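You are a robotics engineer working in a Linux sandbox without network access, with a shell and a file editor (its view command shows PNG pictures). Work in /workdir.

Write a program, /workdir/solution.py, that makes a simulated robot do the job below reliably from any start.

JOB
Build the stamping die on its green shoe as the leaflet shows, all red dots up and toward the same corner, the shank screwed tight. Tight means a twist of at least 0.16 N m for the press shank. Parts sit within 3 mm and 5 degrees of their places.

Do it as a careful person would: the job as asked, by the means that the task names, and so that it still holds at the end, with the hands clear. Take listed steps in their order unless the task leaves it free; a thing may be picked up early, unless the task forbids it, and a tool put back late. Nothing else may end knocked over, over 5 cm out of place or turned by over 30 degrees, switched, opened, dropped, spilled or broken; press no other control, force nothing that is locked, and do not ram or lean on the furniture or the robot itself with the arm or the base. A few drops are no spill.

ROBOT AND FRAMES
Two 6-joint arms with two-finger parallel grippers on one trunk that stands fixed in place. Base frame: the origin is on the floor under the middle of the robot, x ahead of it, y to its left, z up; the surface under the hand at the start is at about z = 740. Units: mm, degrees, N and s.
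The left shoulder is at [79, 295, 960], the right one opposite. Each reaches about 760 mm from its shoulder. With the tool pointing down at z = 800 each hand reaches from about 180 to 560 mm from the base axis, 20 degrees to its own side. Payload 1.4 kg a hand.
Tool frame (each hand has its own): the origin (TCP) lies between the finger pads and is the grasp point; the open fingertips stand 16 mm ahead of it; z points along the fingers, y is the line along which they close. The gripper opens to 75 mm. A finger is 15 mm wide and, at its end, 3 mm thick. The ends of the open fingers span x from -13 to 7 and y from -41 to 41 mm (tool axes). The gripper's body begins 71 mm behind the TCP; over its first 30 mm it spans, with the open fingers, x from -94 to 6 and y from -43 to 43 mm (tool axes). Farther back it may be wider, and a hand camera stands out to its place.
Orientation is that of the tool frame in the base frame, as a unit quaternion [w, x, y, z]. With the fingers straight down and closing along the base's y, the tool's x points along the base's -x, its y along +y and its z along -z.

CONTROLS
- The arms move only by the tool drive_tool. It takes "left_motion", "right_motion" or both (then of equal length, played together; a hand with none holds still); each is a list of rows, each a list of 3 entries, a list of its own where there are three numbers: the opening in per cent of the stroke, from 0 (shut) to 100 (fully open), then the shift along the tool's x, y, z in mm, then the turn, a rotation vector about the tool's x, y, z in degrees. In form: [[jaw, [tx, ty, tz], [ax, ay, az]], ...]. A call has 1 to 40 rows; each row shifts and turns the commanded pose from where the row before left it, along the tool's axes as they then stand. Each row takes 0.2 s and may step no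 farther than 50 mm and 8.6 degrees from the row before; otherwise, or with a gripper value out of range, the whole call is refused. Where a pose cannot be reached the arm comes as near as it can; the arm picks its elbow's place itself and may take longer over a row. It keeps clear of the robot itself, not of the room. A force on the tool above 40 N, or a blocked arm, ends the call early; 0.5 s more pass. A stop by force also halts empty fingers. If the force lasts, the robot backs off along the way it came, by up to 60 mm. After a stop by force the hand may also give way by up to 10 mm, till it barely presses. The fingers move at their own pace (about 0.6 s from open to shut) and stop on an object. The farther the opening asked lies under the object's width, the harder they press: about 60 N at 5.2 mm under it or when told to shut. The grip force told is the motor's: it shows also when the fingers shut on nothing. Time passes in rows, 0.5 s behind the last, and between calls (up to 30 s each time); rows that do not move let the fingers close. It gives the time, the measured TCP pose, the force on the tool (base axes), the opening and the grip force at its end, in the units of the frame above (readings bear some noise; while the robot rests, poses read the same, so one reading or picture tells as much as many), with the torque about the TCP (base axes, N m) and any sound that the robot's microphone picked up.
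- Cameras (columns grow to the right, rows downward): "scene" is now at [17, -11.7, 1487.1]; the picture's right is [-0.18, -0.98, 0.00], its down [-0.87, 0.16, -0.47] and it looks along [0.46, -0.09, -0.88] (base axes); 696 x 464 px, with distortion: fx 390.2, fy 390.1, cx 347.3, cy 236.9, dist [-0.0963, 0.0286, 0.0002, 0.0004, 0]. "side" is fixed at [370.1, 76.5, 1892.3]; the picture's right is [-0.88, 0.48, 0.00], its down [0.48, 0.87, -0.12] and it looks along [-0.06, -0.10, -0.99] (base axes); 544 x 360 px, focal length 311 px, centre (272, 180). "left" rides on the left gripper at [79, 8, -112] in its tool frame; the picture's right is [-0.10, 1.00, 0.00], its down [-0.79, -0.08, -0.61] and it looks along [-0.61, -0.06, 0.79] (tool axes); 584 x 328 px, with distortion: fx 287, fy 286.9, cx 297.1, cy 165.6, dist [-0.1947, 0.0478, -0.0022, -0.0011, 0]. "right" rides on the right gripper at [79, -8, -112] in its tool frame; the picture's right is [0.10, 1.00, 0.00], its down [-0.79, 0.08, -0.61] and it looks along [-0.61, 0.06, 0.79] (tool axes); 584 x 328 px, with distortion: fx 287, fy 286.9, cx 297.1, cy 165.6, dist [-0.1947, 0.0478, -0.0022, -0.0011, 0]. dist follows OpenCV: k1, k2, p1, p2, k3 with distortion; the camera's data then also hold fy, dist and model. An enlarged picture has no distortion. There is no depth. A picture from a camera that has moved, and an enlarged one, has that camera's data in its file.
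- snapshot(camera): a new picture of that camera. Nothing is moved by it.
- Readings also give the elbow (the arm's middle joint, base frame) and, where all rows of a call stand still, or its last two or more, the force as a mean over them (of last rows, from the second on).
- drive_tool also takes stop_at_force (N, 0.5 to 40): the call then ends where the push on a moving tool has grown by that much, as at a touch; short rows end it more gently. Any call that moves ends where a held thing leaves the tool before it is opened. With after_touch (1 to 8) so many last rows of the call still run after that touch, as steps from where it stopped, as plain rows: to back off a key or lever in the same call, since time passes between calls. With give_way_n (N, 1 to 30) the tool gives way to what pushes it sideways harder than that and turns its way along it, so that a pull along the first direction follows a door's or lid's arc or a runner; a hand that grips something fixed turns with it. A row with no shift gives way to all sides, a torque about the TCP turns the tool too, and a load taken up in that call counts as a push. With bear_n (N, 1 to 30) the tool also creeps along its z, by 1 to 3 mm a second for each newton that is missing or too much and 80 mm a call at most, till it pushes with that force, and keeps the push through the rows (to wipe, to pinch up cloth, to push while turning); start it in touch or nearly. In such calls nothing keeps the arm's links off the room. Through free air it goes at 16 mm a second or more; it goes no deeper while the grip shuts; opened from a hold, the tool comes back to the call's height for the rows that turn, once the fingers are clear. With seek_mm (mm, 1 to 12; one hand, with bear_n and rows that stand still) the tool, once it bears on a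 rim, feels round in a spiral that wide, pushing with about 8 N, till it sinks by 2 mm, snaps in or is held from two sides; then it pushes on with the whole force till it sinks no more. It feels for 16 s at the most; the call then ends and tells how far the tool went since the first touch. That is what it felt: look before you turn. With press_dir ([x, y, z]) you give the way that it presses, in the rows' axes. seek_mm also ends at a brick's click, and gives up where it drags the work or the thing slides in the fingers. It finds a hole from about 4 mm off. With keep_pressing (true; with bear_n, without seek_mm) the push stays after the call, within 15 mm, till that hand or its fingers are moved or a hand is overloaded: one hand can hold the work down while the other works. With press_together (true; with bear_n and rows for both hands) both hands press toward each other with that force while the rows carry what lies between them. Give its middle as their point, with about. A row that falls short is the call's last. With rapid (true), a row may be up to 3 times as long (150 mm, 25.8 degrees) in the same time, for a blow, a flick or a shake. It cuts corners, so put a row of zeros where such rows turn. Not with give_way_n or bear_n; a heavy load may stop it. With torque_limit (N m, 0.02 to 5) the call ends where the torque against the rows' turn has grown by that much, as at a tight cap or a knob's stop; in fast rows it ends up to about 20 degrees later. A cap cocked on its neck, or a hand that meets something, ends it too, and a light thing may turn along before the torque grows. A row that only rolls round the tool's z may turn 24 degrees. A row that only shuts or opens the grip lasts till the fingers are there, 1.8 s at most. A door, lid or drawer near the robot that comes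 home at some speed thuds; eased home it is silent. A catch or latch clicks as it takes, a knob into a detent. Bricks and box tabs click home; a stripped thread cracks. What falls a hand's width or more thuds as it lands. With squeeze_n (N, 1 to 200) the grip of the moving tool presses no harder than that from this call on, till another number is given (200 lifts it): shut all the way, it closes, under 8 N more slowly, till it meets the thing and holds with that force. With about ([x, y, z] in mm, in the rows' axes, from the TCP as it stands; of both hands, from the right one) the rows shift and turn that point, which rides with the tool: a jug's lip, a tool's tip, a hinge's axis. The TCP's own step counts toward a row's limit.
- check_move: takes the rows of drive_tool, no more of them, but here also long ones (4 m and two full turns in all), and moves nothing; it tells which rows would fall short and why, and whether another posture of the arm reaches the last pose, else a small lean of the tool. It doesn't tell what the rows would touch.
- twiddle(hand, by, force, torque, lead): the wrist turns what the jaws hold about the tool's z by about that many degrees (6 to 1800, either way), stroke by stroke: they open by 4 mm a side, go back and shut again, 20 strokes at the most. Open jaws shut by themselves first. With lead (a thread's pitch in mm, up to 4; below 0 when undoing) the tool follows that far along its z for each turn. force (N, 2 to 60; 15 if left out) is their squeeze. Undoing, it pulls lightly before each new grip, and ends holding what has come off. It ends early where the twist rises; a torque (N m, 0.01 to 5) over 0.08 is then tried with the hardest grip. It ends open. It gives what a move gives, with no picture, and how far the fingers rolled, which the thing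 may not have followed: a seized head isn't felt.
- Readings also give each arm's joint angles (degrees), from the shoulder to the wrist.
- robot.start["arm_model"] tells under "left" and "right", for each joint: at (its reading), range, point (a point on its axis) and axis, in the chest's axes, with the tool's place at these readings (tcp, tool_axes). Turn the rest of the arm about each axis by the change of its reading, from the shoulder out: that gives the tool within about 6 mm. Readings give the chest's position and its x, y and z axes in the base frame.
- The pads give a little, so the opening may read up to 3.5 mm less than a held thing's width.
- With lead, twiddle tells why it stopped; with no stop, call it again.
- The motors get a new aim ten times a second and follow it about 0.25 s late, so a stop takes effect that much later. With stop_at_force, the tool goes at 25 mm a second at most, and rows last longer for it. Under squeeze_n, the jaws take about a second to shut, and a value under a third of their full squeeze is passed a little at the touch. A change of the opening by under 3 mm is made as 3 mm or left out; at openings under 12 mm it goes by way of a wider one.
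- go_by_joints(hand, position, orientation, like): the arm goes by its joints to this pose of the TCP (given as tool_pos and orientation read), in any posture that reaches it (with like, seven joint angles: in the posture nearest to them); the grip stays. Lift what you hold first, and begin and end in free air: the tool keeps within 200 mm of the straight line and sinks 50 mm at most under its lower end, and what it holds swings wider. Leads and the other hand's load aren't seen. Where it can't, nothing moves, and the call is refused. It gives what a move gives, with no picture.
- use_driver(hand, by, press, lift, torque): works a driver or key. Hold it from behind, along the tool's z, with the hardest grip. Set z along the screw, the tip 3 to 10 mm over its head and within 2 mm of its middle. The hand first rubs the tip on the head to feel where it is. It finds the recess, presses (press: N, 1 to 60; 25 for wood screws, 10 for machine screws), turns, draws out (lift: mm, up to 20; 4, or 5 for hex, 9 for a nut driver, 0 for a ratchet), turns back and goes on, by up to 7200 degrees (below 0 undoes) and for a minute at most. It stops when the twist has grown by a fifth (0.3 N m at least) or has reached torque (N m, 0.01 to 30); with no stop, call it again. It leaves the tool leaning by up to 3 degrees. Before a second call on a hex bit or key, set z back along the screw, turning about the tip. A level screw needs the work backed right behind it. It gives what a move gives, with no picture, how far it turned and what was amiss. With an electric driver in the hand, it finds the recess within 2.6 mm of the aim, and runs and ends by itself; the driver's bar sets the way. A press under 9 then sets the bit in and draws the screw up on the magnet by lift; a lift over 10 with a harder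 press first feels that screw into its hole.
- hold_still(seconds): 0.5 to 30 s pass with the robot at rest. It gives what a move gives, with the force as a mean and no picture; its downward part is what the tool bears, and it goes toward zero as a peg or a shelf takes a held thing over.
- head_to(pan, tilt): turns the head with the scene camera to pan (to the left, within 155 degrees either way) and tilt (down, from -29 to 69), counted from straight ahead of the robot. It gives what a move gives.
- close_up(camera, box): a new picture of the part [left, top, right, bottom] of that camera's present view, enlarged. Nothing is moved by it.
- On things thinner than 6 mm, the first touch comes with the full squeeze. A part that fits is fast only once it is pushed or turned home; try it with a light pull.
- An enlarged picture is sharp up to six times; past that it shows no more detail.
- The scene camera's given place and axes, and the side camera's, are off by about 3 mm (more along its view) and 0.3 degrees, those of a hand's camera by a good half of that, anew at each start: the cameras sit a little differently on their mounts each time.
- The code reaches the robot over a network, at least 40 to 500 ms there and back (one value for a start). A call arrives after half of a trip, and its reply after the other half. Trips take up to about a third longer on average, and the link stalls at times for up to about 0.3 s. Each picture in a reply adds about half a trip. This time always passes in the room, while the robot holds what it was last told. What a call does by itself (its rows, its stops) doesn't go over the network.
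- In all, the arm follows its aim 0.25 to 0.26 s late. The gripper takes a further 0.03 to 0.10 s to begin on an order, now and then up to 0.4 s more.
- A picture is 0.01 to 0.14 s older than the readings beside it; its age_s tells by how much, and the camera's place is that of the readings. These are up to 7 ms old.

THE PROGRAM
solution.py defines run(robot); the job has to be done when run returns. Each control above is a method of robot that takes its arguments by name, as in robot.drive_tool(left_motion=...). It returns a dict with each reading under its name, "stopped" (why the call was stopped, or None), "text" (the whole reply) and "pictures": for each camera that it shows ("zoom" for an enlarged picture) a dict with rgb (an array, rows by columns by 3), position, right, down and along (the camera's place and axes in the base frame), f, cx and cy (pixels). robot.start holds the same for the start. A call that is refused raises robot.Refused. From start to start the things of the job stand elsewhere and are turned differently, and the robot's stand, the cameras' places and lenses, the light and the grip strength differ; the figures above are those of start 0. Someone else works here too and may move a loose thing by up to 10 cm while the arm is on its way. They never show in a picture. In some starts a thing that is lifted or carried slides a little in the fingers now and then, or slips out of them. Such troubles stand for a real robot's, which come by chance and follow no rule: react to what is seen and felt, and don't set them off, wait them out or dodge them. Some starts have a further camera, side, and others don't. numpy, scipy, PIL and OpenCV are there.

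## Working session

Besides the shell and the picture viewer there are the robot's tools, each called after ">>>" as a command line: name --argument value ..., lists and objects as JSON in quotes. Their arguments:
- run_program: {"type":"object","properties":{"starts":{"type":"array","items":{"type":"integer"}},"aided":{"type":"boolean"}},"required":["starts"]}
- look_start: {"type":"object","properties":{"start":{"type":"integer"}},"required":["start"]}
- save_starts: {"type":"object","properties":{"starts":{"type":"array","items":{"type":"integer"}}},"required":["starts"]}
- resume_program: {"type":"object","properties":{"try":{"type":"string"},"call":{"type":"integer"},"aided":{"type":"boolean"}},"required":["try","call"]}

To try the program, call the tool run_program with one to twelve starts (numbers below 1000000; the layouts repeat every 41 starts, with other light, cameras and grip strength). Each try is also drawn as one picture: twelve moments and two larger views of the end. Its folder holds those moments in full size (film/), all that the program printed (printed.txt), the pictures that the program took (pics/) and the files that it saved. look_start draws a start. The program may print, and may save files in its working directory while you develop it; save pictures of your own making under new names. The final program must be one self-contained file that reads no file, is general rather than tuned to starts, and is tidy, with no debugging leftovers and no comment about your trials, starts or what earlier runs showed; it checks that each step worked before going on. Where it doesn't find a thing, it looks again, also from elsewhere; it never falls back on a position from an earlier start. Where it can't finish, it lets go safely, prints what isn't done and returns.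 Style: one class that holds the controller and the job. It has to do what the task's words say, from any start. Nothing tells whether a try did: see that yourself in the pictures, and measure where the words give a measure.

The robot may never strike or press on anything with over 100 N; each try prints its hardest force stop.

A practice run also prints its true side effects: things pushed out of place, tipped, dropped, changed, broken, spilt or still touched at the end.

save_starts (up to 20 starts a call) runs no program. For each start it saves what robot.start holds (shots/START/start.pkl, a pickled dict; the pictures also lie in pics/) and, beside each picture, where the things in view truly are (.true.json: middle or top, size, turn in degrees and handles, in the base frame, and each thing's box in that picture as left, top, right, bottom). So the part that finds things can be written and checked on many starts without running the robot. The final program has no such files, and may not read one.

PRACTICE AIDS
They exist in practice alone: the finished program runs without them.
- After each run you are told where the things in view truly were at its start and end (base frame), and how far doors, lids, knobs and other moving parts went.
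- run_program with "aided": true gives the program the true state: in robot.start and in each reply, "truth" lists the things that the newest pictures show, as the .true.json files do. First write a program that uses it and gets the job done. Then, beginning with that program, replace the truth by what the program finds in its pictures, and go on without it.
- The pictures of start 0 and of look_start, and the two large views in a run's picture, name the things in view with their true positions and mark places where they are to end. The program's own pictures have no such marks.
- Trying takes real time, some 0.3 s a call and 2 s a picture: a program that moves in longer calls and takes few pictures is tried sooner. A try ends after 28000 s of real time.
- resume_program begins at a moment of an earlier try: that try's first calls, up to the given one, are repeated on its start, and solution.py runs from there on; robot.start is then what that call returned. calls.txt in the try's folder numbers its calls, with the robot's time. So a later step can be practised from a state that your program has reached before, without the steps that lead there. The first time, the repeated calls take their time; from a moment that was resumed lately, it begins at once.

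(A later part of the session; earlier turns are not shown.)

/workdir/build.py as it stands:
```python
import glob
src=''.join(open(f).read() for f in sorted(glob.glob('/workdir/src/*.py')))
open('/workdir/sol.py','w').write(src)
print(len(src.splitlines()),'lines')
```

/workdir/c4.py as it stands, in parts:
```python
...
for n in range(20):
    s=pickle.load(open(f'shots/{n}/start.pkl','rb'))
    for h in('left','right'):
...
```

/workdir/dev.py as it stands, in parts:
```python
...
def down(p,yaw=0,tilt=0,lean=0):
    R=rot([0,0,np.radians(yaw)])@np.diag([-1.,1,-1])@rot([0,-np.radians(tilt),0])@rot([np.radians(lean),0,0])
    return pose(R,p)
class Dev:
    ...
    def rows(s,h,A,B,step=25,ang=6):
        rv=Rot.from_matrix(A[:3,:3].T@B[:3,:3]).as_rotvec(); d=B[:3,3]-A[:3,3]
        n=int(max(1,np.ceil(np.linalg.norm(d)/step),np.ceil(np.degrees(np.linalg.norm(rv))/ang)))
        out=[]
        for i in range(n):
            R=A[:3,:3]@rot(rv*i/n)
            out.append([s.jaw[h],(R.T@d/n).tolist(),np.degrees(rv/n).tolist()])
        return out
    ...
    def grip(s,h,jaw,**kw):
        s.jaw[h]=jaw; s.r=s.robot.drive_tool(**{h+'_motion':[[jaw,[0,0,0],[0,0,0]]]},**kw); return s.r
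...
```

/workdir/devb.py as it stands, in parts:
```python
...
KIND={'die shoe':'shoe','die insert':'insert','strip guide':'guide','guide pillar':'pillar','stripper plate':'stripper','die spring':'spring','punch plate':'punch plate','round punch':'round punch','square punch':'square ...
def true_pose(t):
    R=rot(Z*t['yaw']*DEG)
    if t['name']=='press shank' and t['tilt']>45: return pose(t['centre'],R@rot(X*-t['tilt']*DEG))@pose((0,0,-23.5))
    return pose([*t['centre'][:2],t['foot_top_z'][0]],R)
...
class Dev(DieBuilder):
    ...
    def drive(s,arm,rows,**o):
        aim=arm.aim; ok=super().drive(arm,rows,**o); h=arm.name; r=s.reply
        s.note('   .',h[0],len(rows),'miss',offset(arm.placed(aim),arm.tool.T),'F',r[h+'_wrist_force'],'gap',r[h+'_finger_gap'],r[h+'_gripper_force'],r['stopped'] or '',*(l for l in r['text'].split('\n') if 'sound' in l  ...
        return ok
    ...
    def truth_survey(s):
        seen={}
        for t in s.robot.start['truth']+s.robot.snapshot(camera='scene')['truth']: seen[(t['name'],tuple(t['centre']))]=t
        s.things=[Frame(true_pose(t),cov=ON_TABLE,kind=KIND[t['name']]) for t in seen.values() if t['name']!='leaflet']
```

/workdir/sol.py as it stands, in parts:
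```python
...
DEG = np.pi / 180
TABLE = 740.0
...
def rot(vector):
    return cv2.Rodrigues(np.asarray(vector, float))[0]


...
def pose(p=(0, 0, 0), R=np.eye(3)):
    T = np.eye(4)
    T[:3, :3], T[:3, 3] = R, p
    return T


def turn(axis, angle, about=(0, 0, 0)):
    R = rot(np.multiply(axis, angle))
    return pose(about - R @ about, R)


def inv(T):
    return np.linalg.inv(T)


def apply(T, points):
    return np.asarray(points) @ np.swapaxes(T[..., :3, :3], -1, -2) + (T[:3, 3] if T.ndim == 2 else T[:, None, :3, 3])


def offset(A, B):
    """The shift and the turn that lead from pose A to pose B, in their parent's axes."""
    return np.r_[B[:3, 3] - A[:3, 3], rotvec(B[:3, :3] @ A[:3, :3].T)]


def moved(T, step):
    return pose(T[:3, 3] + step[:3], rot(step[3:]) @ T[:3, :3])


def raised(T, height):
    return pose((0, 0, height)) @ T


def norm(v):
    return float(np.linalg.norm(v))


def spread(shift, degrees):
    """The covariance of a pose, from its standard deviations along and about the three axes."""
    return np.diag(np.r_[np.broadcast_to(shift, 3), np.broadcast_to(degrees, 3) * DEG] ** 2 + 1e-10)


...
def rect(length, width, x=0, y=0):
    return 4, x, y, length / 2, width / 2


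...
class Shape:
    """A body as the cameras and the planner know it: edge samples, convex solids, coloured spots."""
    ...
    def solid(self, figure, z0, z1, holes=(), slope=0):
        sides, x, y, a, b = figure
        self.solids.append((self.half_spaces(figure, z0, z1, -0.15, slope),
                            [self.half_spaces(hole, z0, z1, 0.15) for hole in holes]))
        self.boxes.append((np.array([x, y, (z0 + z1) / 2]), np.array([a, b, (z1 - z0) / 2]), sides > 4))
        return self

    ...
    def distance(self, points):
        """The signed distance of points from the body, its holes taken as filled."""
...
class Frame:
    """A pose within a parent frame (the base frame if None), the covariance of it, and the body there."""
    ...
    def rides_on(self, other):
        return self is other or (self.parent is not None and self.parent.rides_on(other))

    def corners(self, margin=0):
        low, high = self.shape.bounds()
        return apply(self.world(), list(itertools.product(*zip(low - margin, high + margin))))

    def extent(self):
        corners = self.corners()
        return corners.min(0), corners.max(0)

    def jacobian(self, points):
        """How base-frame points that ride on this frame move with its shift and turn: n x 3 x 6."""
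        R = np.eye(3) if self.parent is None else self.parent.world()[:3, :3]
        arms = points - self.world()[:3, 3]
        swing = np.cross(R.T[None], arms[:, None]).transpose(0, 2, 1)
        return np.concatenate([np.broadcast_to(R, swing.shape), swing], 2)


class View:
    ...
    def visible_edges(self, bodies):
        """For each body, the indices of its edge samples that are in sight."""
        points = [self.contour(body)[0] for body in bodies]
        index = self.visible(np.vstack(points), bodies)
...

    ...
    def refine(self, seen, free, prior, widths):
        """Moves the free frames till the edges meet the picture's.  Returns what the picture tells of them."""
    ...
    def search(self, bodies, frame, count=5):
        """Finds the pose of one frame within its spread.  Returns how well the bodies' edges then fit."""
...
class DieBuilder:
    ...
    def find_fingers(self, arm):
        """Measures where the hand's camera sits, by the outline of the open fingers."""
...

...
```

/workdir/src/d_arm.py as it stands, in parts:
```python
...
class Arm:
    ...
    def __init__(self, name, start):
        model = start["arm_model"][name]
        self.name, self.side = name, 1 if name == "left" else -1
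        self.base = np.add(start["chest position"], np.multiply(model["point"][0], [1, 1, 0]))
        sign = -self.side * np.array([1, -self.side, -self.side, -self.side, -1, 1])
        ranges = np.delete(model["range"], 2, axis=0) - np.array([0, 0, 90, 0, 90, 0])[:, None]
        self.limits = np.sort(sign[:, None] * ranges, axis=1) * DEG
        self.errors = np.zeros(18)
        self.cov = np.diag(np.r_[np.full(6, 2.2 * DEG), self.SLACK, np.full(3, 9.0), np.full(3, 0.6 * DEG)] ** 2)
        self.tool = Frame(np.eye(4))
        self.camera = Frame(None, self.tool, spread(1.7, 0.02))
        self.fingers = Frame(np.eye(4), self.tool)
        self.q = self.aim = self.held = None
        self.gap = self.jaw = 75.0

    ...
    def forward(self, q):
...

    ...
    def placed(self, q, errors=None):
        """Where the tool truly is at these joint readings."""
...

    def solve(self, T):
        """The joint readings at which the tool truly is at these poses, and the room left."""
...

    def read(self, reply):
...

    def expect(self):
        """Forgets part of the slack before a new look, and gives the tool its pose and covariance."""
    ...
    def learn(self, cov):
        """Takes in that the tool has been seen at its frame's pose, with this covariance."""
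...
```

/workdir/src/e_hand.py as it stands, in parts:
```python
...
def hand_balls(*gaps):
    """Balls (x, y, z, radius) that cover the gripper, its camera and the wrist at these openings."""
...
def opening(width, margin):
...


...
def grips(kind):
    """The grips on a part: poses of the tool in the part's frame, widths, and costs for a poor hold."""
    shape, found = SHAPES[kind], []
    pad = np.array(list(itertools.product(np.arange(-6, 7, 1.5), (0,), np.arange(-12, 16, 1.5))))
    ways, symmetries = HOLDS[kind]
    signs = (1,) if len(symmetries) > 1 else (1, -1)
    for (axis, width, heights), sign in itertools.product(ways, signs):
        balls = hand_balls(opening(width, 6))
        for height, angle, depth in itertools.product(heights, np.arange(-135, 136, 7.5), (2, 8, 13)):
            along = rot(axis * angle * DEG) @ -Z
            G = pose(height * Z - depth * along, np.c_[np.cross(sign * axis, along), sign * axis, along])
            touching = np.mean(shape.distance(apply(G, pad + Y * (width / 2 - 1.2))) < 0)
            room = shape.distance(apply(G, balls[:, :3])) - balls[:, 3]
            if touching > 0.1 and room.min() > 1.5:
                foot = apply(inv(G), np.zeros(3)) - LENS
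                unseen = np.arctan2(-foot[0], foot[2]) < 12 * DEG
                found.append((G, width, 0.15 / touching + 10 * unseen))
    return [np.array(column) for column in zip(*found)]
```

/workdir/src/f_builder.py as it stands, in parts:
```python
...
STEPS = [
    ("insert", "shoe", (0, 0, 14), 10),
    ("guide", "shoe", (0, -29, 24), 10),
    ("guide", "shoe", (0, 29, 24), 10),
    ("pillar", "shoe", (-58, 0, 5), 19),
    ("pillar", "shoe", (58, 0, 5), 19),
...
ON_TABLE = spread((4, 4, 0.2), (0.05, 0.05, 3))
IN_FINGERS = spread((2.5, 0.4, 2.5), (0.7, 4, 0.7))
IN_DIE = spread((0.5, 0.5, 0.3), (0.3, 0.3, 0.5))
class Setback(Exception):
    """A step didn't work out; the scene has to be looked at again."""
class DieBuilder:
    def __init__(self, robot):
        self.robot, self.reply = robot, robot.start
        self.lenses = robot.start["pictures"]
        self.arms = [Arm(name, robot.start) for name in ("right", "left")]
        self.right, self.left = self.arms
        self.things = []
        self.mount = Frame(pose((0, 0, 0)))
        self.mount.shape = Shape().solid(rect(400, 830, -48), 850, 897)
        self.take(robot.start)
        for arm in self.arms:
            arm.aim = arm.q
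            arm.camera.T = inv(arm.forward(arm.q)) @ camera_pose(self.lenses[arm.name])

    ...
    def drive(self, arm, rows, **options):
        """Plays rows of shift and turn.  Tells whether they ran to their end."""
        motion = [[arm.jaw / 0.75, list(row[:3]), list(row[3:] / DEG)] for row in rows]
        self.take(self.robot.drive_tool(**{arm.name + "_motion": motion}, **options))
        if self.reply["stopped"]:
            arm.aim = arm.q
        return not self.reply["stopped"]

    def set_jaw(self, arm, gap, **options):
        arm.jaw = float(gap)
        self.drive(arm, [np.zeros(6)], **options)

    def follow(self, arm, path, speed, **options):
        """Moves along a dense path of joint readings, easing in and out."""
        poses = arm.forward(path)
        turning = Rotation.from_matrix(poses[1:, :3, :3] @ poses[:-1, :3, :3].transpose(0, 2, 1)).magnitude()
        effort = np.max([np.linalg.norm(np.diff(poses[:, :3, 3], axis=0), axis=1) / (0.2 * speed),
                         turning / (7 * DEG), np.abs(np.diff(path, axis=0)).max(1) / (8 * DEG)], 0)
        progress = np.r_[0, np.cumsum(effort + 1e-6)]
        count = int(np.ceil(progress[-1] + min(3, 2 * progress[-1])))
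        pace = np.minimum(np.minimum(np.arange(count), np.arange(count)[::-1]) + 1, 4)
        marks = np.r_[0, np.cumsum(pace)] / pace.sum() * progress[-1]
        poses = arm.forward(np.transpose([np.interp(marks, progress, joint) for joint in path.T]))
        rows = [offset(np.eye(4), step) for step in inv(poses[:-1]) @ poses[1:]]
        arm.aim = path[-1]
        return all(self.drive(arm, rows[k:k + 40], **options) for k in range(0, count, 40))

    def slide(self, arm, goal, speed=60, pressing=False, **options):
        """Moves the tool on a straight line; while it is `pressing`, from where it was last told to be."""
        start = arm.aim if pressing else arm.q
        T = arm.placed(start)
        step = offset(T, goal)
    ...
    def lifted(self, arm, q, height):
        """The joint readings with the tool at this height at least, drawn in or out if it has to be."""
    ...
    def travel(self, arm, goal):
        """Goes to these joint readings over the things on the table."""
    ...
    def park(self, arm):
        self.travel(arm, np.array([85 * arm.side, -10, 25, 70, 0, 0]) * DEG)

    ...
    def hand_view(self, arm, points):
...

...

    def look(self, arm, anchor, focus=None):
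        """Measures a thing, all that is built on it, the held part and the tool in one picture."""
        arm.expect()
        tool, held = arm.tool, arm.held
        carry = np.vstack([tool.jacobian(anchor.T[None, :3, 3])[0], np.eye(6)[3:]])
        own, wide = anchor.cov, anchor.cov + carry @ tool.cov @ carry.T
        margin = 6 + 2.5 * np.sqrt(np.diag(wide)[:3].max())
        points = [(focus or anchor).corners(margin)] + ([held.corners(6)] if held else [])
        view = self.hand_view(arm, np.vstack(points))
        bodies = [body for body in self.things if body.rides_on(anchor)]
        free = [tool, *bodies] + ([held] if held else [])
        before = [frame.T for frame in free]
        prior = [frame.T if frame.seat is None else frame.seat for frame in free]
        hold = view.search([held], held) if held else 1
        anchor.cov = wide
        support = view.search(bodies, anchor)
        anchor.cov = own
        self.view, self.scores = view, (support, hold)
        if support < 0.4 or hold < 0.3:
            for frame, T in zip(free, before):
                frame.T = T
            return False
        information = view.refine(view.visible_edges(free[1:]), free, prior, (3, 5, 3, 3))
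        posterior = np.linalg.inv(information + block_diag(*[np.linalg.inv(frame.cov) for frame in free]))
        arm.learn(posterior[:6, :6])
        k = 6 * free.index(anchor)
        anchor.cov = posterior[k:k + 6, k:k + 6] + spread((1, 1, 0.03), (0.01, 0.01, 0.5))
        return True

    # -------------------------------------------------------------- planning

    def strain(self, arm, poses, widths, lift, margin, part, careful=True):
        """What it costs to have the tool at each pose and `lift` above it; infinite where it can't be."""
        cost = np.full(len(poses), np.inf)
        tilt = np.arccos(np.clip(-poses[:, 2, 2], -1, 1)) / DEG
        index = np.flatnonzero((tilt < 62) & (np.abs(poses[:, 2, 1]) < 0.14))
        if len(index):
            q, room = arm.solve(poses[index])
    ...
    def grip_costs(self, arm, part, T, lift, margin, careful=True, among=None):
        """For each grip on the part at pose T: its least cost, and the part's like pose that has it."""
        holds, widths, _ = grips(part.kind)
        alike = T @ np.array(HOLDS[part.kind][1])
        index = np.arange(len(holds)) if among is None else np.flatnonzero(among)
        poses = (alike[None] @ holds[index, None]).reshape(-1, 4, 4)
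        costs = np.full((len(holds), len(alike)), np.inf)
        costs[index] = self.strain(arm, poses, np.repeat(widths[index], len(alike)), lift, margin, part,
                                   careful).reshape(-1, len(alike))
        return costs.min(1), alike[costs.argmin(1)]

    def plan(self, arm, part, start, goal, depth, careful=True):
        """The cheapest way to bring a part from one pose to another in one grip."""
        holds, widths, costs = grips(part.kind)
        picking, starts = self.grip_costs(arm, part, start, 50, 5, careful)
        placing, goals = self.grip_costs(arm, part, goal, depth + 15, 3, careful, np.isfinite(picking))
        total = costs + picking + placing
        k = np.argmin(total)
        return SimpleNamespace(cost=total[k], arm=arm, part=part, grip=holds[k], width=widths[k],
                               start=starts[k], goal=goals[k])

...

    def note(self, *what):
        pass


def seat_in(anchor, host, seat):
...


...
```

```bash
cd /workdir && python3 - <<'E'
s=open('src/f_builder.py').read()
s=s.replace("Shape().solid(rect(400, 830, -48), 850, 897)","Shape().solid(rect(400, 852, -36), 700, 910)")
# arrival check
s=s.replace('''        return all(self.drive(arm, rows[k:k + 40], **options) for k in range(0, count, 40))
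''','''        return all(self.drive(arm, rows[k:k + 40], **options) for k in range(0, count, 40))

    def lag(self, arm):
        """How far the tool is from where it was last sent."""
        return arm.tool.T[:3, 3] - arm.placed(arm.aim)[:3, 3]
''')
s=s.replace('''        if self.reply["stopped"]:
            arm.aim = arm.q
''','''        if self.reply["stopped"]:
            arm.aim = arm.q
        if arm.held and arm.jaw == 0 and arm.gap < arm.width - 5:
            part, arm.held = arm.held, None
            self.things.remove(part)
            raise Setback(f"the {part.kind} slipped out of the fingers")
        if "out of reach" in self.reply["text"] and norm(self.lag(arm)) > 10:
            arm.aim = arm.q
            raise Setback("the arm can't get there")
''')
a=s.index("    def look(self, arm, anchor, focus=None):"); b=s.index("    # -------------------------------------------------------------- planning")
s=s[:a]+'''    def measure_hold(self, view, part):
        """Fits the held part; its pose is looked for anew only where that fits clearly better."""
        start = part.T
        view.refine(view.visible_edges([part]), [part], [start], (4, 3, 3))
        steady, fit = part.T, view.support(view.visible_edges([part]))
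        part.T, part.cov = start, SLIPPED
        found = view.search([part], part)
        part.cov = IN_FINGERS
        if found < fit + 0.07:
            part.T = steady
        return max(fit, found)

    def look(self, arm, anchor, focus=None):
        """Measures a thing, all that is built on it, the held part and the tool in one picture."""
        arm.expect()
        tool, held = arm.tool, arm.held
        carry = np.vstack([tool.jacobian(anchor.T[None, :3, 3])[0], np.eye(6)[3:]])
        own, wide = anchor.cov, anchor.cov + carry @ tool.cov @ carry.T
        margin = 4 + 2.5 * np.sqrt(np.diag(wide)[:3].max())
        points = [(focus or anchor).corners(margin)] + ([held.corners(4)] if held else [])
        view = self.hand_view(arm, np.vstack(points))
        bodies = [body for body in self.things if body.rides_on(anchor)]
        free = [tool, *bodies] + ([held] if held else [])
        before = [frame.T for frame in free]
        hold = self.measure_hold(view, held) if held else 1
        prior = [frame.T if frame.seat is None else frame.seat for frame in free]
        anchor.cov = wide
        support = view.search(bodies, anchor)
        anchor.cov = own
        self.view, self.scores = view, (support, hold)
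        if support < 0.4 or hold < 0.3:
            for frame, T in zip(free, before):
                frame.T = T
            return False
        information = view.refine(view.visible_edges(free[1:]), free, prior, (3, 5, 3, 3))
        posterior = np.linalg.inv(information + block_diag(*[np.linalg.inv(frame.cov) for frame in free]))
        arm.learn(posterior[:6, :6])
        k = 6 * free.index(anchor)
        anchor.cov = posterior[k:k + 6, k:k + 6] + spread((1, 1, 0.03), (0.01, 0.01, 0.5))
        return True

'''+s[b:]
a=s.index("    def plan(self, arm, part, start, goal, depth, careful=True):"); b=s.index("    def note(self, *what):")
s=s[:a]+'''    def plan(self, arm, part, start, goal, depth):
        """The cheapest way to bring a part from one pose to another in one grip."""
        holds, widths, costs, unseen = grips(part.kind)
        picking, starts = self.grip_costs(arm, part, start, 50, 5)
        placing, goals = self.grip_costs(arm, part, goal, depth + 15, 3, among=np.isfinite(picking))
        total = costs + picking + placing + 10 * unseen * (depth > 0)
        k = np.argmin(total)
        return SimpleNamespace(cost=total[k], arm=arm, part=part, grip=holds[k], width=widths[k],
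                               start=starts[k], goal=goals[k])

    def free_places(self, part, count=300):
        """Poses on the table, clear of all other things, in which the part could be set down."""
        ways = [part.T] + [pose((0, 0, TABLE))] * (part.kind not in ("pillar", "round punch", "shank"))
        outline = part.shape.edges[::2, :3]
        found = []
        for k in range(3000):
            T = turn(Z, self.random.uniform(0, 2 * np.pi)) @ ways[k % len(ways)]
            T[:2, 3] = self.random.uniform((220, -600), (560, 200))
            found.append(T)
        points = apply(np.array(found), outline)
        free = -(points[..., :2] @ self.table[:, :2].T + self.table[:, 2]).max((1, 2)) + 25
        for body in self.things:
            if body is not part:
                low, high = body.extent()
                near = np.flatnonzero((free > 15) & (points.min(1) < high + 15).all(1) & (points.max(1) > low - 15).all(1))
                free[near] = body.shape.distance(apply(inv(body.world()), points[near])).min(1, initial=np.inf)
        return np.array(found)[free > 15][:count]

    def plan_relay(self, part, goal, depth):
        """The cheapest move to a free place from which the right hand can take the part on to its goal."""
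        costs, unseen = grips(part.kind)[2:]
        places = self.free_places(part)

        def rough(arm, known):
            among = known <= min(np.sort(known)[min(len(known) - 1, 70)], 99)
            return np.array([(known + self.grip_costs(arm, part, T, 50, 5, False, among)[0]).min() for T in places])

        onward = rough(self.right, costs + 10 * unseen + self.grip_costs(self.right, part, goal, depth + 15, 3)[0])
        options = []
        for arm in self.arms:
            total = rough(arm, costs + self.grip_costs(arm, part, part.T, 50, 5)[0]) + np.minimum(onward, 30)
            total += np.linalg.norm(places[:, :3, 3] - part.T[:3, 3], axis=1) / 1000 + 0.5 * (arm is self.left)
            options += [(cost, arm, T) for cost, T in zip(total, places) if np.isfinite(cost)]
        best = None
        for k, (estimate, arm, T) in enumerate(sorted(options, key=lambda option: option[0])[:25]):
            if best and best.cost < estimate + 0.5 + 0.2 * k:
                break
            plan = self.plan(arm, part, part.T, T, 0)
            plan.cost += min(self.plan(self.right, part, T, goal, depth).cost, 30)
            best = min(best or plan, plan, key=lambda option: option.cost)
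        return best

    # -------------------------------------------------------------- handling

    def pick(self, plan):
        arm, part = plan.arm, plan.part
        part.T = plan.start

        def above(height):
            return raised(part.T @ plan.grip, height)

        rim = part.extent()[1][2] - apply(above(0), hand_balls(plan.width)[:6, :3])[:, 2].min()
        arm.expect()
        hover = rim + 15 + 2.5 * np.sqrt(arm.tool.cov[2, 2])
        arm.jaw = 75.0
        self.travel(arm, self.lifted(arm, arm.solve(above(0))[0], above(hover)[2, 3]))
        if not self.look(arm, part):
            raise Setback(f"the {part.kind} isn't where it was")
        arm.jaw = opening(plan.width, 6)
        for _ in range(3):
            self.slide(arm, above(rim + 6))
            if not self.look(arm, part):
                raise Setback(f"the {part.kind} isn't where it was")
            if norm(offset(arm.tool.T, above(0))[:2]) < 2:
                break
        if not self.slide(arm, above(0), stop_at_force=15):
            raise Setback(f"the fingers met something at the {part.kind}")
        for _ in range(3):
            if not self.look(arm, part) or norm(offset(arm.tool.T, above(0)) * [0.7, 0.7, 1, 30, 30, 30]) < 1.2:
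                break
            self.slide(arm, above(0))
        inside = inv(arm.tool.T) @ part.T
        self.set_jaw(arm, 0)
        if abs(arm.gap + 1 - plan.width) > 3:
            raise Setback(f"the fingers missed the {part.kind}")
        miss = offset(inv(plan.grip), inside) * [1, 0, 1, 0, 1, 0]
        part.T, part.parent, part.cov = moved(inv(plan.grip), miss), arm.tool, IN_FINGERS
        arm.held, arm.width = part, arm.gap
        self.slide(arm, raised(arm.tool.T, 40))

    def let_go(self, arm):
        part, arm.held = arm.held, None
        part.T, part.parent = part.world(), None
        self.set_jaw(arm, opening(arm.width, 4))
        self.slide(arm, raised(arm.tool.T, 35))

    def lower(self, arm, reach):
        """Goes down by this much at most, till what is held stands on something."""
        floor = arm.tool.T[2, 3] - reach
        for _ in range(4):
            if self.slide(arm, raised(arm.tool.T, floor - arm.tool.T[2, 3]), stop_at_force=6):
                return
            height = arm.tool.T[2, 3]
            self.slide(arm, raised(arm.tool.T, -3.5))
            if arm.tool.T[2, 3] > height - 1.7:
                return

    def set_down(self, arm, goal):
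        part = arm.held
        self.travel(arm, arm.solve(raised(goal, 30) @ inv(part.T))[0])
        self.measure_hold(self.hand_view(arm, part.corners(12)), part)
        self.slide(arm, raised(goal, 14) @ inv(part.T))
        self.lower(arm, 34)
        self.let_go(arm)
        part.T, part.cov = pose((*part.T[:2, 3], goal[2, 3]), goal[:3, :3]), ON_TABLE
        if not self.look(arm, part):
            raise Setback(f"the {part.kind} isn't where it was set down")

    def wiggle(self, arm, pivot, shift, tilt):
        """Circles the held part in a widening spiral, by shifting it and by tilting it about the pivot."""
        start = arm.placed(arm.aim)
        poses = []
        for k, size in enumerate(np.r_[np.linspace(0, 1, 30), 0.6, 0.3, 0]):
            way = size * np.array([np.cos(k * 0.9), np.sin(k * 0.9), 0])
            poses.append(pose(shift * way) @ turn(way * tilt + Z * size * np.sin(k * 0.55), DEG, pivot) @ start)
        poses = arm.forward(arm.solve(np.array(poses))[0])
        self.drive(arm, [offset(np.eye(4), step) for step in inv(poses[:-1]) @ poses[1:]])

    def insert(self, arm, anchor, host, seat, depth):
        """Sets the held part into its seat in the host, which is the anchor or is built on it."""
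        part = arm.held
        place = Frame(seat, host, kind=part.kind)

        def above(height):
            return raised(place.world(), height) @ inv(part.T)

        def measure():
            if not (self.look(arm, anchor, place) or self.look(arm, anchor)):
                raise Setback(f"the seat of the {part.kind} can't be made out")
            error = offset(place.world(), part.world())
            self.note("error", error)
            return error

        self.travel(arm, arm.solve(above(depth + 15))[0])
        self.look(arm, anchor)
        for attempt in range(5):
            for _ in range(4):
                self.slide(arm, above(depth + 3))
                error = measure()
                if norm(error[:2]) < 1.0 and norm(error[3:]) < 1.0 * DEG:
                    break
            self.slide(arm, above(depth - 4), 20)
            if self.lag(arm)[2] > 1.3:
                self.wiggle(arm, place.world()[:3, 3], 2.2, 0)
            if measure()[2] < depth - 1.5:
                break
            self.slide(arm, raised(arm.placed(arm.aim), 8), pressing=True)
        else:
            raise Setback(f"the {part.kind} doesn't go in")
        for attempt in range(5):
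            self.slide(arm, above(-3), 40, pressing=True, stop_at_force=10)
            if measure()[2] < 1.3:
                break
            self.wiggle(arm, place.world()[:3, 3] + Z * (depth - 5), 0.5, 2)
        else:
            raise Setback(f"the {part.kind} doesn't go down")
        self.let_go(arm)
        part.T, part.parent, part.cov = seat_in(anchor, host, seat), anchor, spread(2, 2)
        measure()
        part.seat, part.cov = seat_in(anchor, host, seat), IN_DIE

    def find(self, kind):
        return [thing for thing in self.things if thing.kind == kind]

    def bring(self, kind, anchor, host, seat, depth):
        """Takes a loose part of this kind to its seat, by way of a free place on the table if need be."""
        for _ in range(3):
            goal = host.world() @ seat
            loose = [part for part in self.find(kind) if part.seat is None]
            plan = min((self.plan(self.right, part, part.T, goal, depth) for part in loose), key=lambda p: p.cost)
            relay = self.plan_relay(plan.part, goal, depth) if plan.cost > 3 else None
            self.note("plan", kind, plan.cost, relay and (relay.cost, relay.arm.name, relay.goal[:3, 3]))
            if relay and relay.cost + 1.5 < plan.cost:
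                self.make_way(relay.arm)
                self.pick(relay)
                self.set_down(relay.arm, relay.goal)
            elif np.isfinite(plan.cost):
                seat = inv(host.world()) @ plan.goal
                self.make_way(self.right)
                self.pick(plan)
                return self.insert(self.right, anchor, host, seat, depth)
        raise Setback(f"the {kind} can't be reached")

    def make_way(self, arm):
        for other in self.arms:
            if other is not arm:
                self.park(other)

    def build(self):
        shoe = self.find("shoe")[0]
        for kind, aim, place, depth in STEPS:
            self.bring(kind, shoe, self.find(aim)[0], pose(place), depth)

'''+s[b:]
s=s.replace('''        self.travel(arm, np.array([85 * arm.side, -10, 25, 70, 0, 0]) * DEG)''','''        rest = np.array([85 * arm.side, -10, 25, 70, 0, 0]) * DEG
        if np.abs(arm.q - rest).max() > 4 * DEG:
            self.travel(arm, rest)''')
s=s.replace('''IN_FINGERS = spread((2.5, 0.4, 2.5), (0.7, 4, 0.7))''','''IN_FINGERS = spread((0.8, 0.3, 0.8), (0.4, 1.2, 0.4))
SLIPPED = spread((3, 0.4, 3), (0.7, 5, 0.7))''')
s=s.replace('''        self.things = []
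''','''        self.things = []
        self.random = np.random.default_rng(0)
''')
open('src/f_builder.py','w').write(s)
s=open('src/e_hand.py').read()
s=s.replace("found.append((G, width, 0.15 / touching + 10 * unseen))","found.append((G, width, 0.15 / touching, unseen))")
s=s.replace('widths, and costs for a poor hold."""','widths, costs for a poor hold, and whether\n    the part\'s foot is out of the camera\'s sight."""')
open('src/e_hand.py','w').write(s)
s=open('src/f_builder.py').read()
s=s.replace("        holds, widths, _ = grips(part.kind)\n","        holds, widths = grips(part.kind)[:2]\n")
open('src/f_builder.py','w').write(s)
s=open('src/d_arm.py').read()
s=s.replace("self.gap = self.jaw = 75.0","self.gap = self.jaw = self.width = 75.0")
open('src/d_arm.py','w').write(s)
s=open('devb.py').read()
s+='''        s.table=ConvexHull(np.vstack([t.corners()[:,:2] for t in s.things])).equations
'''
s=s.replace("aim=arm.aim; ok=super().drive(arm,rows,**o); h=arm.name; r=s.reply\n        s.note(","aim=arm.aim; h=arm.name\n        try: ok=super().drive(arm,rows,**o)\n        finally:\n          r=s.reply\n          s.note(")
open('devb.py','w').write(s)
E
python3 build.py
cat > t1.py <<'E'
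from off import *
import json,glob,sys
class R: pass
def world(n):
    r=R(); r.start=pickle.load(open(f'shots/{n}/start.pkl','rb')); b=DieBuilder(r); seen={}
    for f in glob.glob(f'shots/{n}/pics/*.true.json'):
        for t in json.load(open(f))['things']: seen[(t['name'],tuple(t['centre']))]=t
    b.things=[Frame(true_pose(t),cov=ON_TABLE,kind=KIND[t['name']]) for t in seen.values() if t['name']!='leaflet']
    b.table=ConvexHull(np.vstack([t.corners()[:,:2] for t in b.things])).equations
    return b
def tilt(p): return np.degrees(np.arccos(-(p.goal@p.grip)[2,2]))
if __name__=='__main__':
  for n in map(int,sys.argv[1:]):
    b=world(n); shoe=b.find('shoe')[0]; out=[]; t=time.time()
    for kind,aim,place,depth in STEPS+[('shank','rest',(0,0,3),7)]:
        if not b.find(aim): out.append('none'); continue
        host=b.find(aim)[0]; goal=host.world()@pose(place); txt=''
        for it in range(3):
            P=[b.plan(b.right,p,p.T,goal,depth) for p in b.find(kind) if p.seat is None]
            p=min(P,key=lambda p:p.cost)
            r=b.plan_relay(p.part,goal,depth) if p.cost>3 else None
            if r and r.cost+1.5<p.cost: txt+=f'{r.arm.name[0].upper()}{r.cost-0:.1f}>'; p.part.T=r.goal
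            else: break
        out.append(txt+(f'{p.cost:.1f}/{tilt(p):.0f}'+('*' if kind=='guide' and p.width<20 else '') if p.cost<99 else '--'))
        p.part.T=p.part.seat=inv(shoe.T)@goal; p.part.parent=shoe
    print(f'{n:2d}',*out,f'{time.time()-t:.0f}s',flush=True)
E
(python3 t1.py 0 1 2 3 4 5 6 7 8 9 > v/1.txt &  python3 t1.py 10 11 12 13 14 15 16 17 18 19 > v/2.txt; wait) 2>&1 | tail; cat v/1.txt v/2.txt
```

```text
1125 lines
 0 0.9/8 0.6/0 1.1/15 0.3/0 0.3/8 2.3/23 0.3/0 0.3/0 L1.1>0.6/0 1.3/8 0.7/0 2.6/15 R3.5>3.0/52 8s
 1 R1.3>1.0/8 1.2/15 1.2/23 0.3/0 1.0/23 R2.8>1.8/15 1.5/30 -- L1.7>1.1/15 1.5/8 1.6/23 -- R4.7>3.3/52 9s
 2 0.7/0 0.5/8 0.5/8 0.3/0 0.3/0 -- 0.3/8 0.3/0 L1.1>0.6/0 1.3/8 3.5/38 0.3/0 3.1/45 8s
 3 0.7/0 0.6/0 0.8/8 0.3/0 0.3/0 1.3/8 0.3/0 2.1/38 0.6/8 1.3/8 0.7/0 2.7/30 none 3s
 4 0.7/0 0.6/8 0.5/8 0.3/0 0.6/15 1.3/8 0.3/0 0.3/0 0.6/0 2.0/15 R6.4>0.7/0 1.6/30 -- 5s
 5 0.7/0 0.5/8 2.0/23 0.7/15 1.1/23 1.3/8 0.3/0 0.3/0 0.6/0 2.8/23 0.7/0 3.1/38 R3.5>3.1/45 6s
 6 0.7/0 0.5/8 2.6/38 0.3/0 0.3/0 1.3/8 0.3/0 1.2/23 1.8/30 1.3/8 0.7/0 0.4/8 4.5/52 4s
 7 1.0/15 0.6/8 R2.4>0.7/8 0.3/0 0.3/0 1.3/8 0.3/0 0.3/0 0.9/15 1.3/8 0.7/0 0.7/15 R4.8>3.0/52 7s
 8 0.7/0 0.8/8 R1.1>0.6/8 0.3/0 0.3/0 1.3/8 0.3/0 0.3/0 L1.1>0.6/0 1.3/8 1.1/15 L0.7>0.3/0 3.2/52 8s
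 9 0.7/0 0.5/8 0.6/0 0.3/0 0.3/0 1.7/15 0.3/0 0.3/0 L1.2>0.6/0 1.3/8 0.9/8 L2.0>0.3/0 R3.6>3.0/52 8s
10 0.7/0 0.6/8 0.6/0 0.3/0 0.3/0 2.3/23 0.3/0 0.3/0 2.0/23 1.3/8 0.7/0 L1.0>0.3/0 3.9/52 7s
11 1.1/15 0.5/8 1.7/30 0.5/15 1.0/15 2.5/23 0.3/8 0.3/0 L1.2>0.6/8 2.9/30 0.9/8 -- -- 5s
12 0.7/0 0.6/8 0.8/8 0.3/0 0.3/0 L2.3>1.3/8 0.3/0 2.1/38 L1.1>0.6/0 1.3/8 0.7/0 L3.6>0.3/0 -- 7s
13 R2.3>0.7/0 0.6/8 0.6/8 0.3/0 0.3/0 L2.9>1.3/8 0.3/8 2.2/38 L1.6>0.6/8 1.3/8 3.6/38 L0.7>0.4/8 R4.0>3.0/52 12s
14 0.7/0 0.5/8 R2.2>0.5/8 0.3/0 0.3/0 R30.9>R30.9>R30.9>-- 0.3/8 0.4/8 L1.8>0.6/0 1.3/8 R4.1>0.7/0 L1.8>0.3/0 3.0/52 13s
15 0.7/0 0.6/8 R1.0>0.6/0 0.6/8 0.9/23 1.3/8 0.3/0 0.3/0 0.6/0 3.0/30 2.5/23 0.6/15 3.0/52 5s
16 0.8/0 0.6/8 2.7/30 0.3/8 0.3/0 2.2/15 0.8/8 0.8/15 L1.3>0.8/8 1.9/15 1.9/8 L0.9>0.6/8 -- 6s
17 0.7/0 0.5/8 0.5/8 0.3/0 0.3/0 R2.6>1.3/8 0.3/0 0.3/0 0.6/8 1.3/8 0.9/8 2.5/30 R6.4>3.2/52 7s
18 L1.0>0.7/0 0.5/8 0.5/8 0.3/0 0.3/0 R2.3>1.3/8 0.3/0 0.3/0 R1.2>0.6/0 1.3/8 1.6/23 1.5/23 3.2/52 8s
19 0.7/0 L1.0>0.5/8 L1.8>0.5/8 0.9/23 1.3/23 R2.3>1.3/8 0.3/0 0.3/8 L1.1>0.6/0 3.0/30 2.5/30 3.9/45 3.1/45 10s
```

```bash
cd /workdir && cat > solution.py <<'E'
import sys
sys.path.insert(0,'/workdir')
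from devb import *
def run(robot):
    b=Dev(robot)
    try: go(b)
    except Exception: b.note(traceback.format_exc()); print('EXC')
def go(b):
    for a in b.arms:
        T=a.camera.T; b.find_fingers(a); b.note('mount',offset(T,a.camera.T))
    for a in b.arms: b.park(a)
    b.truth_survey()
    shoe=b.find('shoe')[0]; a=b.right
    for k,(back,h) in enumerate(((0,190),(60,150))):
        c=shoe.T[:3,3]; out=(c-a.base)*[1,1,0]; sw=np.arctan2(out[1],out[0])
        T=pose(c+Z*h-out/norm(out)*20,rot(Z*(sw+back*DEG))@rot(Y*170*DEG))
        b.travel(a,a.solve(T)[0]); b.look(a,shoe)
    try: b.build()
    except Setback as e: b.note('SETBACK',e)
    b.note('real',time.time()-b.t0)
E
```

```text
(no output)
```

>>> run_program --starts '[10,3]' --aided true

```text
start 10: the program ran to its end; ended at 431 s after 240 calls; force stops 0; side effects: sd pierce is still touched; sd pillar0 is still touched; picture: runs/011_start10/film.png
truly, at the start (base frame, mm): die shoe middle [387.0, -126.0, 756.0], turned -75.0 degrees; die insert middle [259.0, -221.0, 750.0], turned -174.0 degrees; guide pillar middle [506.0, -324.0, 802.0], turned -90.0 degrees; strip guide middle [502.0, -111.0, 747.0], turned 49.0 degrees; die spring middle [432.0, -286.0, 756.0], turned 64.0 degrees; guide pillar middle [506.0, -374.0, 802.0], turned -90.0 degrees; strip guide middle [387.0, 12.0, 747.0], turned 160.0 degrees; die spring middle [263.0, -343.0, 756.0], turned -23.0 degrees; stripper plate middle [293.0, 174.0, 744.0], turned -62.0 degrees; punch plate middle [417.0, 131.0, 746.0], turned 77.0 degrees; round punch middle [506.0, -424.0, 775.0], turned -90.0 degrees; square punch middle [517.0, -196.0, 769.0], turned 84.0 degrees; top plate middle [542.0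, 75.0, 749.0], turned 90.0 degrees; press shank middle [350.0, -310.0, 753.0], turned 91.0 degrees; shank rest middle [380.0, -440.0, 745.0], turned -90.0 degrees; tool block middle [506.0, -399.0, 755.0], turned -90.0 degrees
truly, at the end (base frame, mm): die shoe middle [387.0, -126.0, 756.0], turned -75.0 degrees; die insert middle [387.0, -127.0, 764.0], turned -75.0 degrees; guide pillar middle [370.0, -69.0, 802.0], turned 133.0 degrees; strip guide middle [359.0, -134.0, 771.0], turned 105.0 degrees; die spring middle [369.0, -70.0, 802.0], turned -42.0 degrees; guide pillar middle [404.0, -180.0, 802.0], turned -76.0 degrees; strip guide middle [415.0, -119.0, 771.0], turned 105.0 degrees; die spring middle [403.0, -180.0, 802.0], turned -133.0 degrees; stripper plate middle [387.0, -125.0, 782.0], turned -74.0 degrees; punch plate middle [386.0, -124.0, 824.0], turned -72.0 degrees; round punch middle [382.0, -110.0, 812.0], turned -43.0 degrees; square punch middle [517.0, -196.0, 769.0], turned 84.0 degrees; top plate middle [542.0, 75.0, 749.0], turned 90.0 degrees; press shank middle [350.0, -310.0, 753.0], turned 91.0 degrees; tool block middle [506.0, -399.0, 755.0], turned -90.0 degrees; shank rest middle [380.0, -440.0, 745.0], turned -90.0 degrees

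start 3: the program ran to its end; ended at 205 s after 144 calls; force stops 0; side effects: sd pillar1 is still touched; picture: runs/011_start3/film.png
truly, at the start (base frame, mm): die shoe middle [434.0, -140.0, 756.0], turned 100.0 degrees; die insert middle [365.0, -388.0, 750.0], turned 96.0 degrees; guide pillar middle [443.0, -451.0, 802.0], turned -92.0 degrees; strip guide middle [494.0, -292.0, 747.0], turned 128.0 degrees; die spring middle [386.0, -312.0, 756.0], turned -150.0 degrees; guide pillar middle [441.0, -501.0, 802.0], turned -92.0 degrees; strip guide middle [254.0, -204.0, 747.0], turned -46.0 degrees; die spring middle [627.0, -519.0, 756.0], turned -80.0 degrees; stripper plate middle [269.0, -49.0, 744.0], turned 104.0 degrees; punch plate middle [360.0, 58.0, 746.0], turned -91.0 degrees; round punch middle [440.0, -551.0, 775.0], turned -92.0 degrees; square punch middle [310.0, -327.0, 769.0], turned -100.0 degrees; top plate middle [461.0, 105.0, 749.0], turned 112.0 degrees; press shank middle [374.0, -670.0, 753.0], turned 53.0 degrees; tool block middle [441.0, -526.0, 755.0], turned -92.0 degrees; leaflet middle [671.0, -254.0, 873.0], turned -89.0 degrees
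truly, at the end (base frame, mm): die shoe middle [434.0, -140.0, 756.0], turned 100.0 degrees; die insert middle [434.0, -141.0, 764.0], turned 100.0 degrees; guide pillar middle [444.0, -197.0, 802.0], turned 40.0 degrees; strip guide middle [462.0, -136.0, 771.0], turned 99.0 degrees; die spring middle [386.0, -312.0, 756.0], turned -150.0 degrees; guide pillar middle [423.0, -83.0, 802.0], turned 99.0 degrees; strip guide middle [405.0, -145.0, 771.0], turned -80.0 degrees; die spring middle [627.0, -519.0, 756.0], turned -80.0 degrees; stripper plate middle [269.0, -49.0, 744.0], turned 104.0 degrees; punch plate middle [360.0, 58.0, 746.0], turned -91.0 degrees; round punch middle [440.0, -551.0, 775.0], turned -92.0 degrees; square punch middle [310.0, -327.0, 769.0], turned -100.0 degrees; top plate middle [461.0, 105.0, 749.0], turned 112.0 degrees; press shank middle [374.0, -670.0, 753.0], turned 53.0 degrees; leaflet middle [671.0, -254.0, 873.0], turned -89.0 degrees; tool block middle [441.0, -526.0, 755.0], turned -92.0 degrees
```

```bash
cd /workdir && cat > lg.py <<'E'
import sys,re
L=open(sys.argv[1]+'/log.txt').read().split('\n')
if len(sys.argv)>2:
    a,b=float(sys.argv[2]),float(sys.argv[3])
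    for l in L:
        try: t=float(l.split()[0])
        except: print(l); continue
        if a<=t<=b: print(re.sub(r' +',' ',re.sub(r'(\.\d)\d',r'\1',l))[:int(sys.argv[4]) if len(sys.argv)>4 else 170])
else:
    out=''
    for l in L:
        if ' error ' in l:
            v=[float(x) for x in re.findall(r'-?[\d.]+',l)[1:]]
            out+=f" ({(v[0]**2+v[1]**2)**.5:.1f},{(v[3]**2+v[4]**2+v[5]**2)**.5:.1f}d,z{v[2]:.1f})"
        elif '   . ' in l:
            if ' r 32 ' in l: out+=' W'
        elif ' look ' in l or 'mount' in l: pass
        else: out+='\n'+l[:200]
    print(out)
E
python3 lg.py runs/011_start10; python3 lg.py runs/011_start3
```

```text
  18.5 plan insert 0.71 None W (0.4,1.1d,z12.4) (1.9,0.6d,z12.1) (0.5,0.2d,z12.5) W (0.2,0.2d,z6.1) (0.4,0.3d,z-0.3) (0.3,0.1d,z-0.6)
  60.8 plan guide 0.68 None (0.2,0.8d,z13.9) (0.1,0.4d,z4.4) (0.4,0.6d,z-0.8) (0.3,1.2d,z-0.8)
  90.7 plan guide 0.53 None (0.7,2.5d,z11.7) (0.5,0.7d,z12.8) (0.8,0.4d,z7.6) (1.0,0.5d,z7.5) W (0.2,1.0d,z-0.2) (0.2,0.9d,z-0.9)
 131.3 plan pillar 0.27 None (0.5,0.3d,z21.3) (0.3,0.5d,z16.3) (0.6,0.2d,z1.2) (0.7,0.4d,z1.4)
 168.3 plan pillar 0.27 None (2.6,0.6d,z21.3) (1.2,0.4d,z19.7) (1.1,0.4d,z21.6) (1.0,0.3d,z22.1) (0.8,0.2d,z16.7) (0.7,0.4d,z0.7) (0.8,0.6d,z0.8)
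 203.7 plan stripper 2.35 None (0.9,0.5d,z80.9) (0.9,0.3d,z73.8) (0.2,0.3d,z0.8) (0.1,0.6d,z1.1)
 241.3 plan spring 0.32 None (0.6,0.5d,z72.7) (0.2,0.4d,z66.4) (0.5,0.9d,z-0.4) (1.0,1.3d,z1.8)
 274.5 plan spring 0.32 None (1.3,0.3d,z73.7) (0.7,0.4d,z73.3) W (1.3,0.5d,z66.4) (1.5,0.6d,z0.2) (0.4,0.2d,z-0.2)
 317.6 plan punch plate 2.09 None (3.2,0.7d,z40.6) (0.2,0.5d,z42.1) (0.2,0.4d,z35.9) (1.3,0.4d,z-0.1) (0.8,0.1d,z0.4)
 354.8 plan round punch 1.27 None (0.1,0.9d,z54.5) (0.7,1.6d,z44.5) (0.3,0.3d,z4.8) W (0.5,1.0d,z3.3) W (1.4,1.7d,z3.8) W (0.9,2.3d,z3.2) W (1.3,1.2d,z3.7) W
 430.5 SETBACK the round punch doesn't go down
 430.5 real 381.55


  16.3 plan insert 0.71 None (1.3,0.4d,z11.9) (1.4,0.7d,z11.8) (1.4,0.5d,z12.7) (0.7,0.1d,z13.1) (0.5,0.2d,z6.4) (0.5,0.3d,z0.1) (0.4,0.4d,z-0.5)
  41.9 plan guide 0.63 None (2.1,1.6d,z12.2) (2.2,1.0d,z10.2) (0.4,0.2d,z13.5) W (0.6,0.8d,z6.5) (0.7,0.5d,z-0.7) (0.4,0.5d,z-1.1)
  74.7 plan guide 0.98 None (2.4,2.4d,z12.5) (2.4,0.9d,z14.4) (0.3,0.5d,z13.0) (0.5,0.4d,z7.1) (0.2,1.3d,z-0.7) (0.1,1.3d,z-1.0)
  98.5 plan pillar 0.27 None (0.4,0.6d,z21.2) (0.9,0.2d,z15.2) (0.4,0.3d,z1.0) (1.0,1.0d,z-0.1)
 124.6 plan pillar 0.27 None W (1.1,0.2d,z22.0) (1.1,0.3d,z22.1) (1.5,0.3d,z20.3) (0.7,0.2d,z21.8) W (1.0,0.9d,z15.7) (0.9,0.5d,z1.8) W (0.8,0.8d,z1.7) W (1.0,1.0d,z1.9) W (1.1,0.9d,z1.9) W (1.5,0.9d,z2.0) W
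 204.8 SETBACK the pillar doesn't go down
 204.8 real 157.62
```

```bash
cd /workdir && python3 lg.py runs/011_start10 340 400; n=$(grep -c look runs/011_start10/log.txt); python3 -c "
import cv2,numpy as np
ims=[cv2.imread(f'runs/011_start10/look{n:03d}.jpg') for n in ($n-7,$n-6,$n-4,$n)]
cv2.imwrite('v/a.png',np.vstack([np.hstack(ims[:2]),np.hstack(ims[2:])]))"
```

```text
 340.9 . r 30 miss [0.8 5.3 -1.5 | 1.7 -0.6 0.4] F [0.4, -1.0, -5.9] gap 55.8 59.1 
 340.9 look 82 shoe [0.7 0.9] f 378 rel [-1.4 2.2 0.3 | 0.5 -0.0 0.5] held [-0.0 -0.0 -0.4 | 0.0 0.0 0.1]
 343.2 . r 4 miss [1.6 1.2 -1.0 | 0.6 0.0 0.0] F [0.9, -0.1, -6.8] gap 55.8 59.1 
 343.2 look 83 shoe [0.8 0.9] f 375 rel [-1.2 0.2 -0.4 | 0.3 -0.1 0.2] held [0.0 0.0 -0.0 | 0.0 0.0 -0.0]
 343.2 error [1.7 2.7 40.5 | 0.5 -0.2 0.2]
 345.0 . r 1 miss [-0.5 0.3 -0.1 | -0.0 -0.1 -0.3] F [-0.7, -0.8, -6.8] gap 55.8 59.0 
 345.0 look 84 shoe [0.8 0.9] f 373 rel [0.5 0.5 0.2 | 0.0 -0.1 -0.0] held [-0.0 0.0 0.0 | -0.0 -0.0 0.0]
 345.0 error [0.1 -0.1 42.0 | -0.2 -0.2 -0.3]
 347.5 . r 5 miss [0.6 -0.8 0.9 | 0.0 -0.4 -0.1] F [0.3, 0.4, -6.5] gap 55.8 58.9 
 347.5 look 85 shoe [0.9 0.9 ] f 373 rel [-1.1 -0.3 -0.1 | -0.1 0.0 0.1] held [0.0 -0.0 0.0 | -0.0 -0.0 0.0]
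 347.5 error [0.0 0.2 35.8 | 0.0 -0.4 0.0]
 350.9 . r 8 miss [0.7 -0.2 2.5 | 0.0 -0.2 0.1] F [-0.2, 1.4, -2.8] gap 55.8 58.6 
 350.9 look 86 shoe [0.8 0.8] f 350 rel [-1.4 -0.1 0.3 | 0.0 0.1 -0.2] held [0.0 -0.0 -0.0 | 0.0 0.0 -0.0]
 350.9 error [0.2 1.3 -0.1 | 0.2 -0.2 -0.1]
 352.8 . r 1 miss [1.5 -1.4 3.8 | -0.4 -0.4 0.0] F [-1.0, -0.1, -0.9] gap 64.0 0.1 
 354.8 . r 6 miss [-0.6 -0.6 -0.9 | -0.2 0.1 -0.1] F [-0.8, -0.4, -0.7] gap 64.0 0.1 
 354.8 look 87 shoe [0.6 1. ] f 440 rel [1.5 0.2 -0.2 | 0.1 -0.3 0.1]
 354.8 error [0.4 0.6 0.3 | -0.0 -0.0 -0.1]
 354.8 plan round punch 1.2 None
 363.4 . r 31 miss [0.4 -1.5 3.7 | -0.4 -0.3 0.1] F [1.4, -0.1, 0.5] gap 74.9 0.0 
 363.4 look 88 round punch [0.8 1. ] f 797 rel [-0.1 2.7 -1.0 | 0.5 -0.0 0.0]
 365.6 . r 4 miss [1.1 0.2 -0.4 | 0.0 0.2 0.2] F [-1.7, 0.6, 0.1] gap 25.0 0.0 
 365.6 look 89 round punch [0.8 1. ] f 815 rel [-0.8 -0.0 0.4 | -0.0 0.0 -0.0]
 367.7 . r 4 miss [-0.2 -0.2 -0.1 | 0.3 0.1 -0.2] F [0.8, 0.0, -0.1] gap 25.0 0.1 
 367.7 look 90 round punch [0.7 1. ] f 804 rel [0.9 -0.2 -0.3 | 0.0 -0.0 0.0]
 369.4 . r 1 miss [-0.0 -0.4 -1.7 | 0.3 -0.0 -0.2] F [1.2, 0.4, 0.8] gap 11.3 58.8 
 371.6 . r 7 miss [-0.3 0.8 -2.0 | -0.0 -0.1 0.0] F [0.6, 0.0, 0.0] gap 11.3 59.0 
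 375.8 . r 16 miss [1.0 1.1 3.3 | 0.0 0.0 -0.1] F [1.7, 1.1, 0.7] gap 11.3 58.4 
 375.8 look 91 shoe [0.7 0.8] f 467 rel [1.0 -0.8 0.7 | -0.0 -0.0 -0.2] held [0.7 -0.0 -0.7 | -0.0 1.1 -0.0]
 378.3 . r 5 miss [-0.4 -1.3 0.6 | -0.3 -0.0 -0.1] F [0.3, 0.5, 0.4] gap 11.3 59.1 
 378.3 look 92 shoe [0.7 0.8 ] f 818 rel [-0.1 0.8 1.2 | 0.1 0.3 -0.1] held [-0.5 -0.0 -1.1 | 0.0 -1.1 0.0]
 378.3 error [0.0 -0.1 54.5 | 0.8 0.4 -0.0]
 381.0 . r 6 miss [-0.1 0.5 -0.6 | 0.4 0.0 0.2] F [0.6, 0.2, 0.4] gap 11.3 58.6 
 381.0 look 93 shoe [0.7 0.7] f 818 rel [1.4 0.2 -0.1 | -0.0 0.0 -0.1] held [-0.7 -0.1 -0.3 | 0.2 -0.9 0.0]
 381.0 error [0.1 0.6 44.5 | 1.6 0.3 0.0]
 384.8 . r 10 miss [-0.6 0.3 7.1 | 0.5 0.2 -0.0] F [-1.4, -1.1, 0.3] gap 11.3 58.9 stopped in row 10 (right hand): the force on the tool changed by as much as was asked; 
 384.8 look 94 shoe [0.7 0.9] f 814 rel [-0.2 0.8 -0.6 | 0.2 -0.0 -0.1] held [0.8 0.0 -0.4 | -0.0 0.5 -0.0]
 384.8 error [0.2 0.2 4.8 | 0.2 0.1 -0.0]
 392.7 . r 32 miss [0.0 0.5 -1.0 | 0.0 0.1 0.2] F [0.2, 0.7, 2.2] gap 11.3 58.8 
 394.1 . r 3 miss [0.4 -0.2 6.6 | 0.2 0.1 -0.0] F [0.1, -0.5, 2.2] gap 11.3 58.5 stopped in row 3 (right hand): the force on the tool changed by as much as was asked; the
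 394.1 look 95 shoe [0.7 0.8] f 806 rel [-0.4 0.1 -0.1 | -0.1 0.1 -0.0] held [0.0 -0.0 0.0 | -0.0 0.0 -0.0]
 394.1 error [0.2 -0.4 3.3 | 0.0 0.8 -0.6]
```

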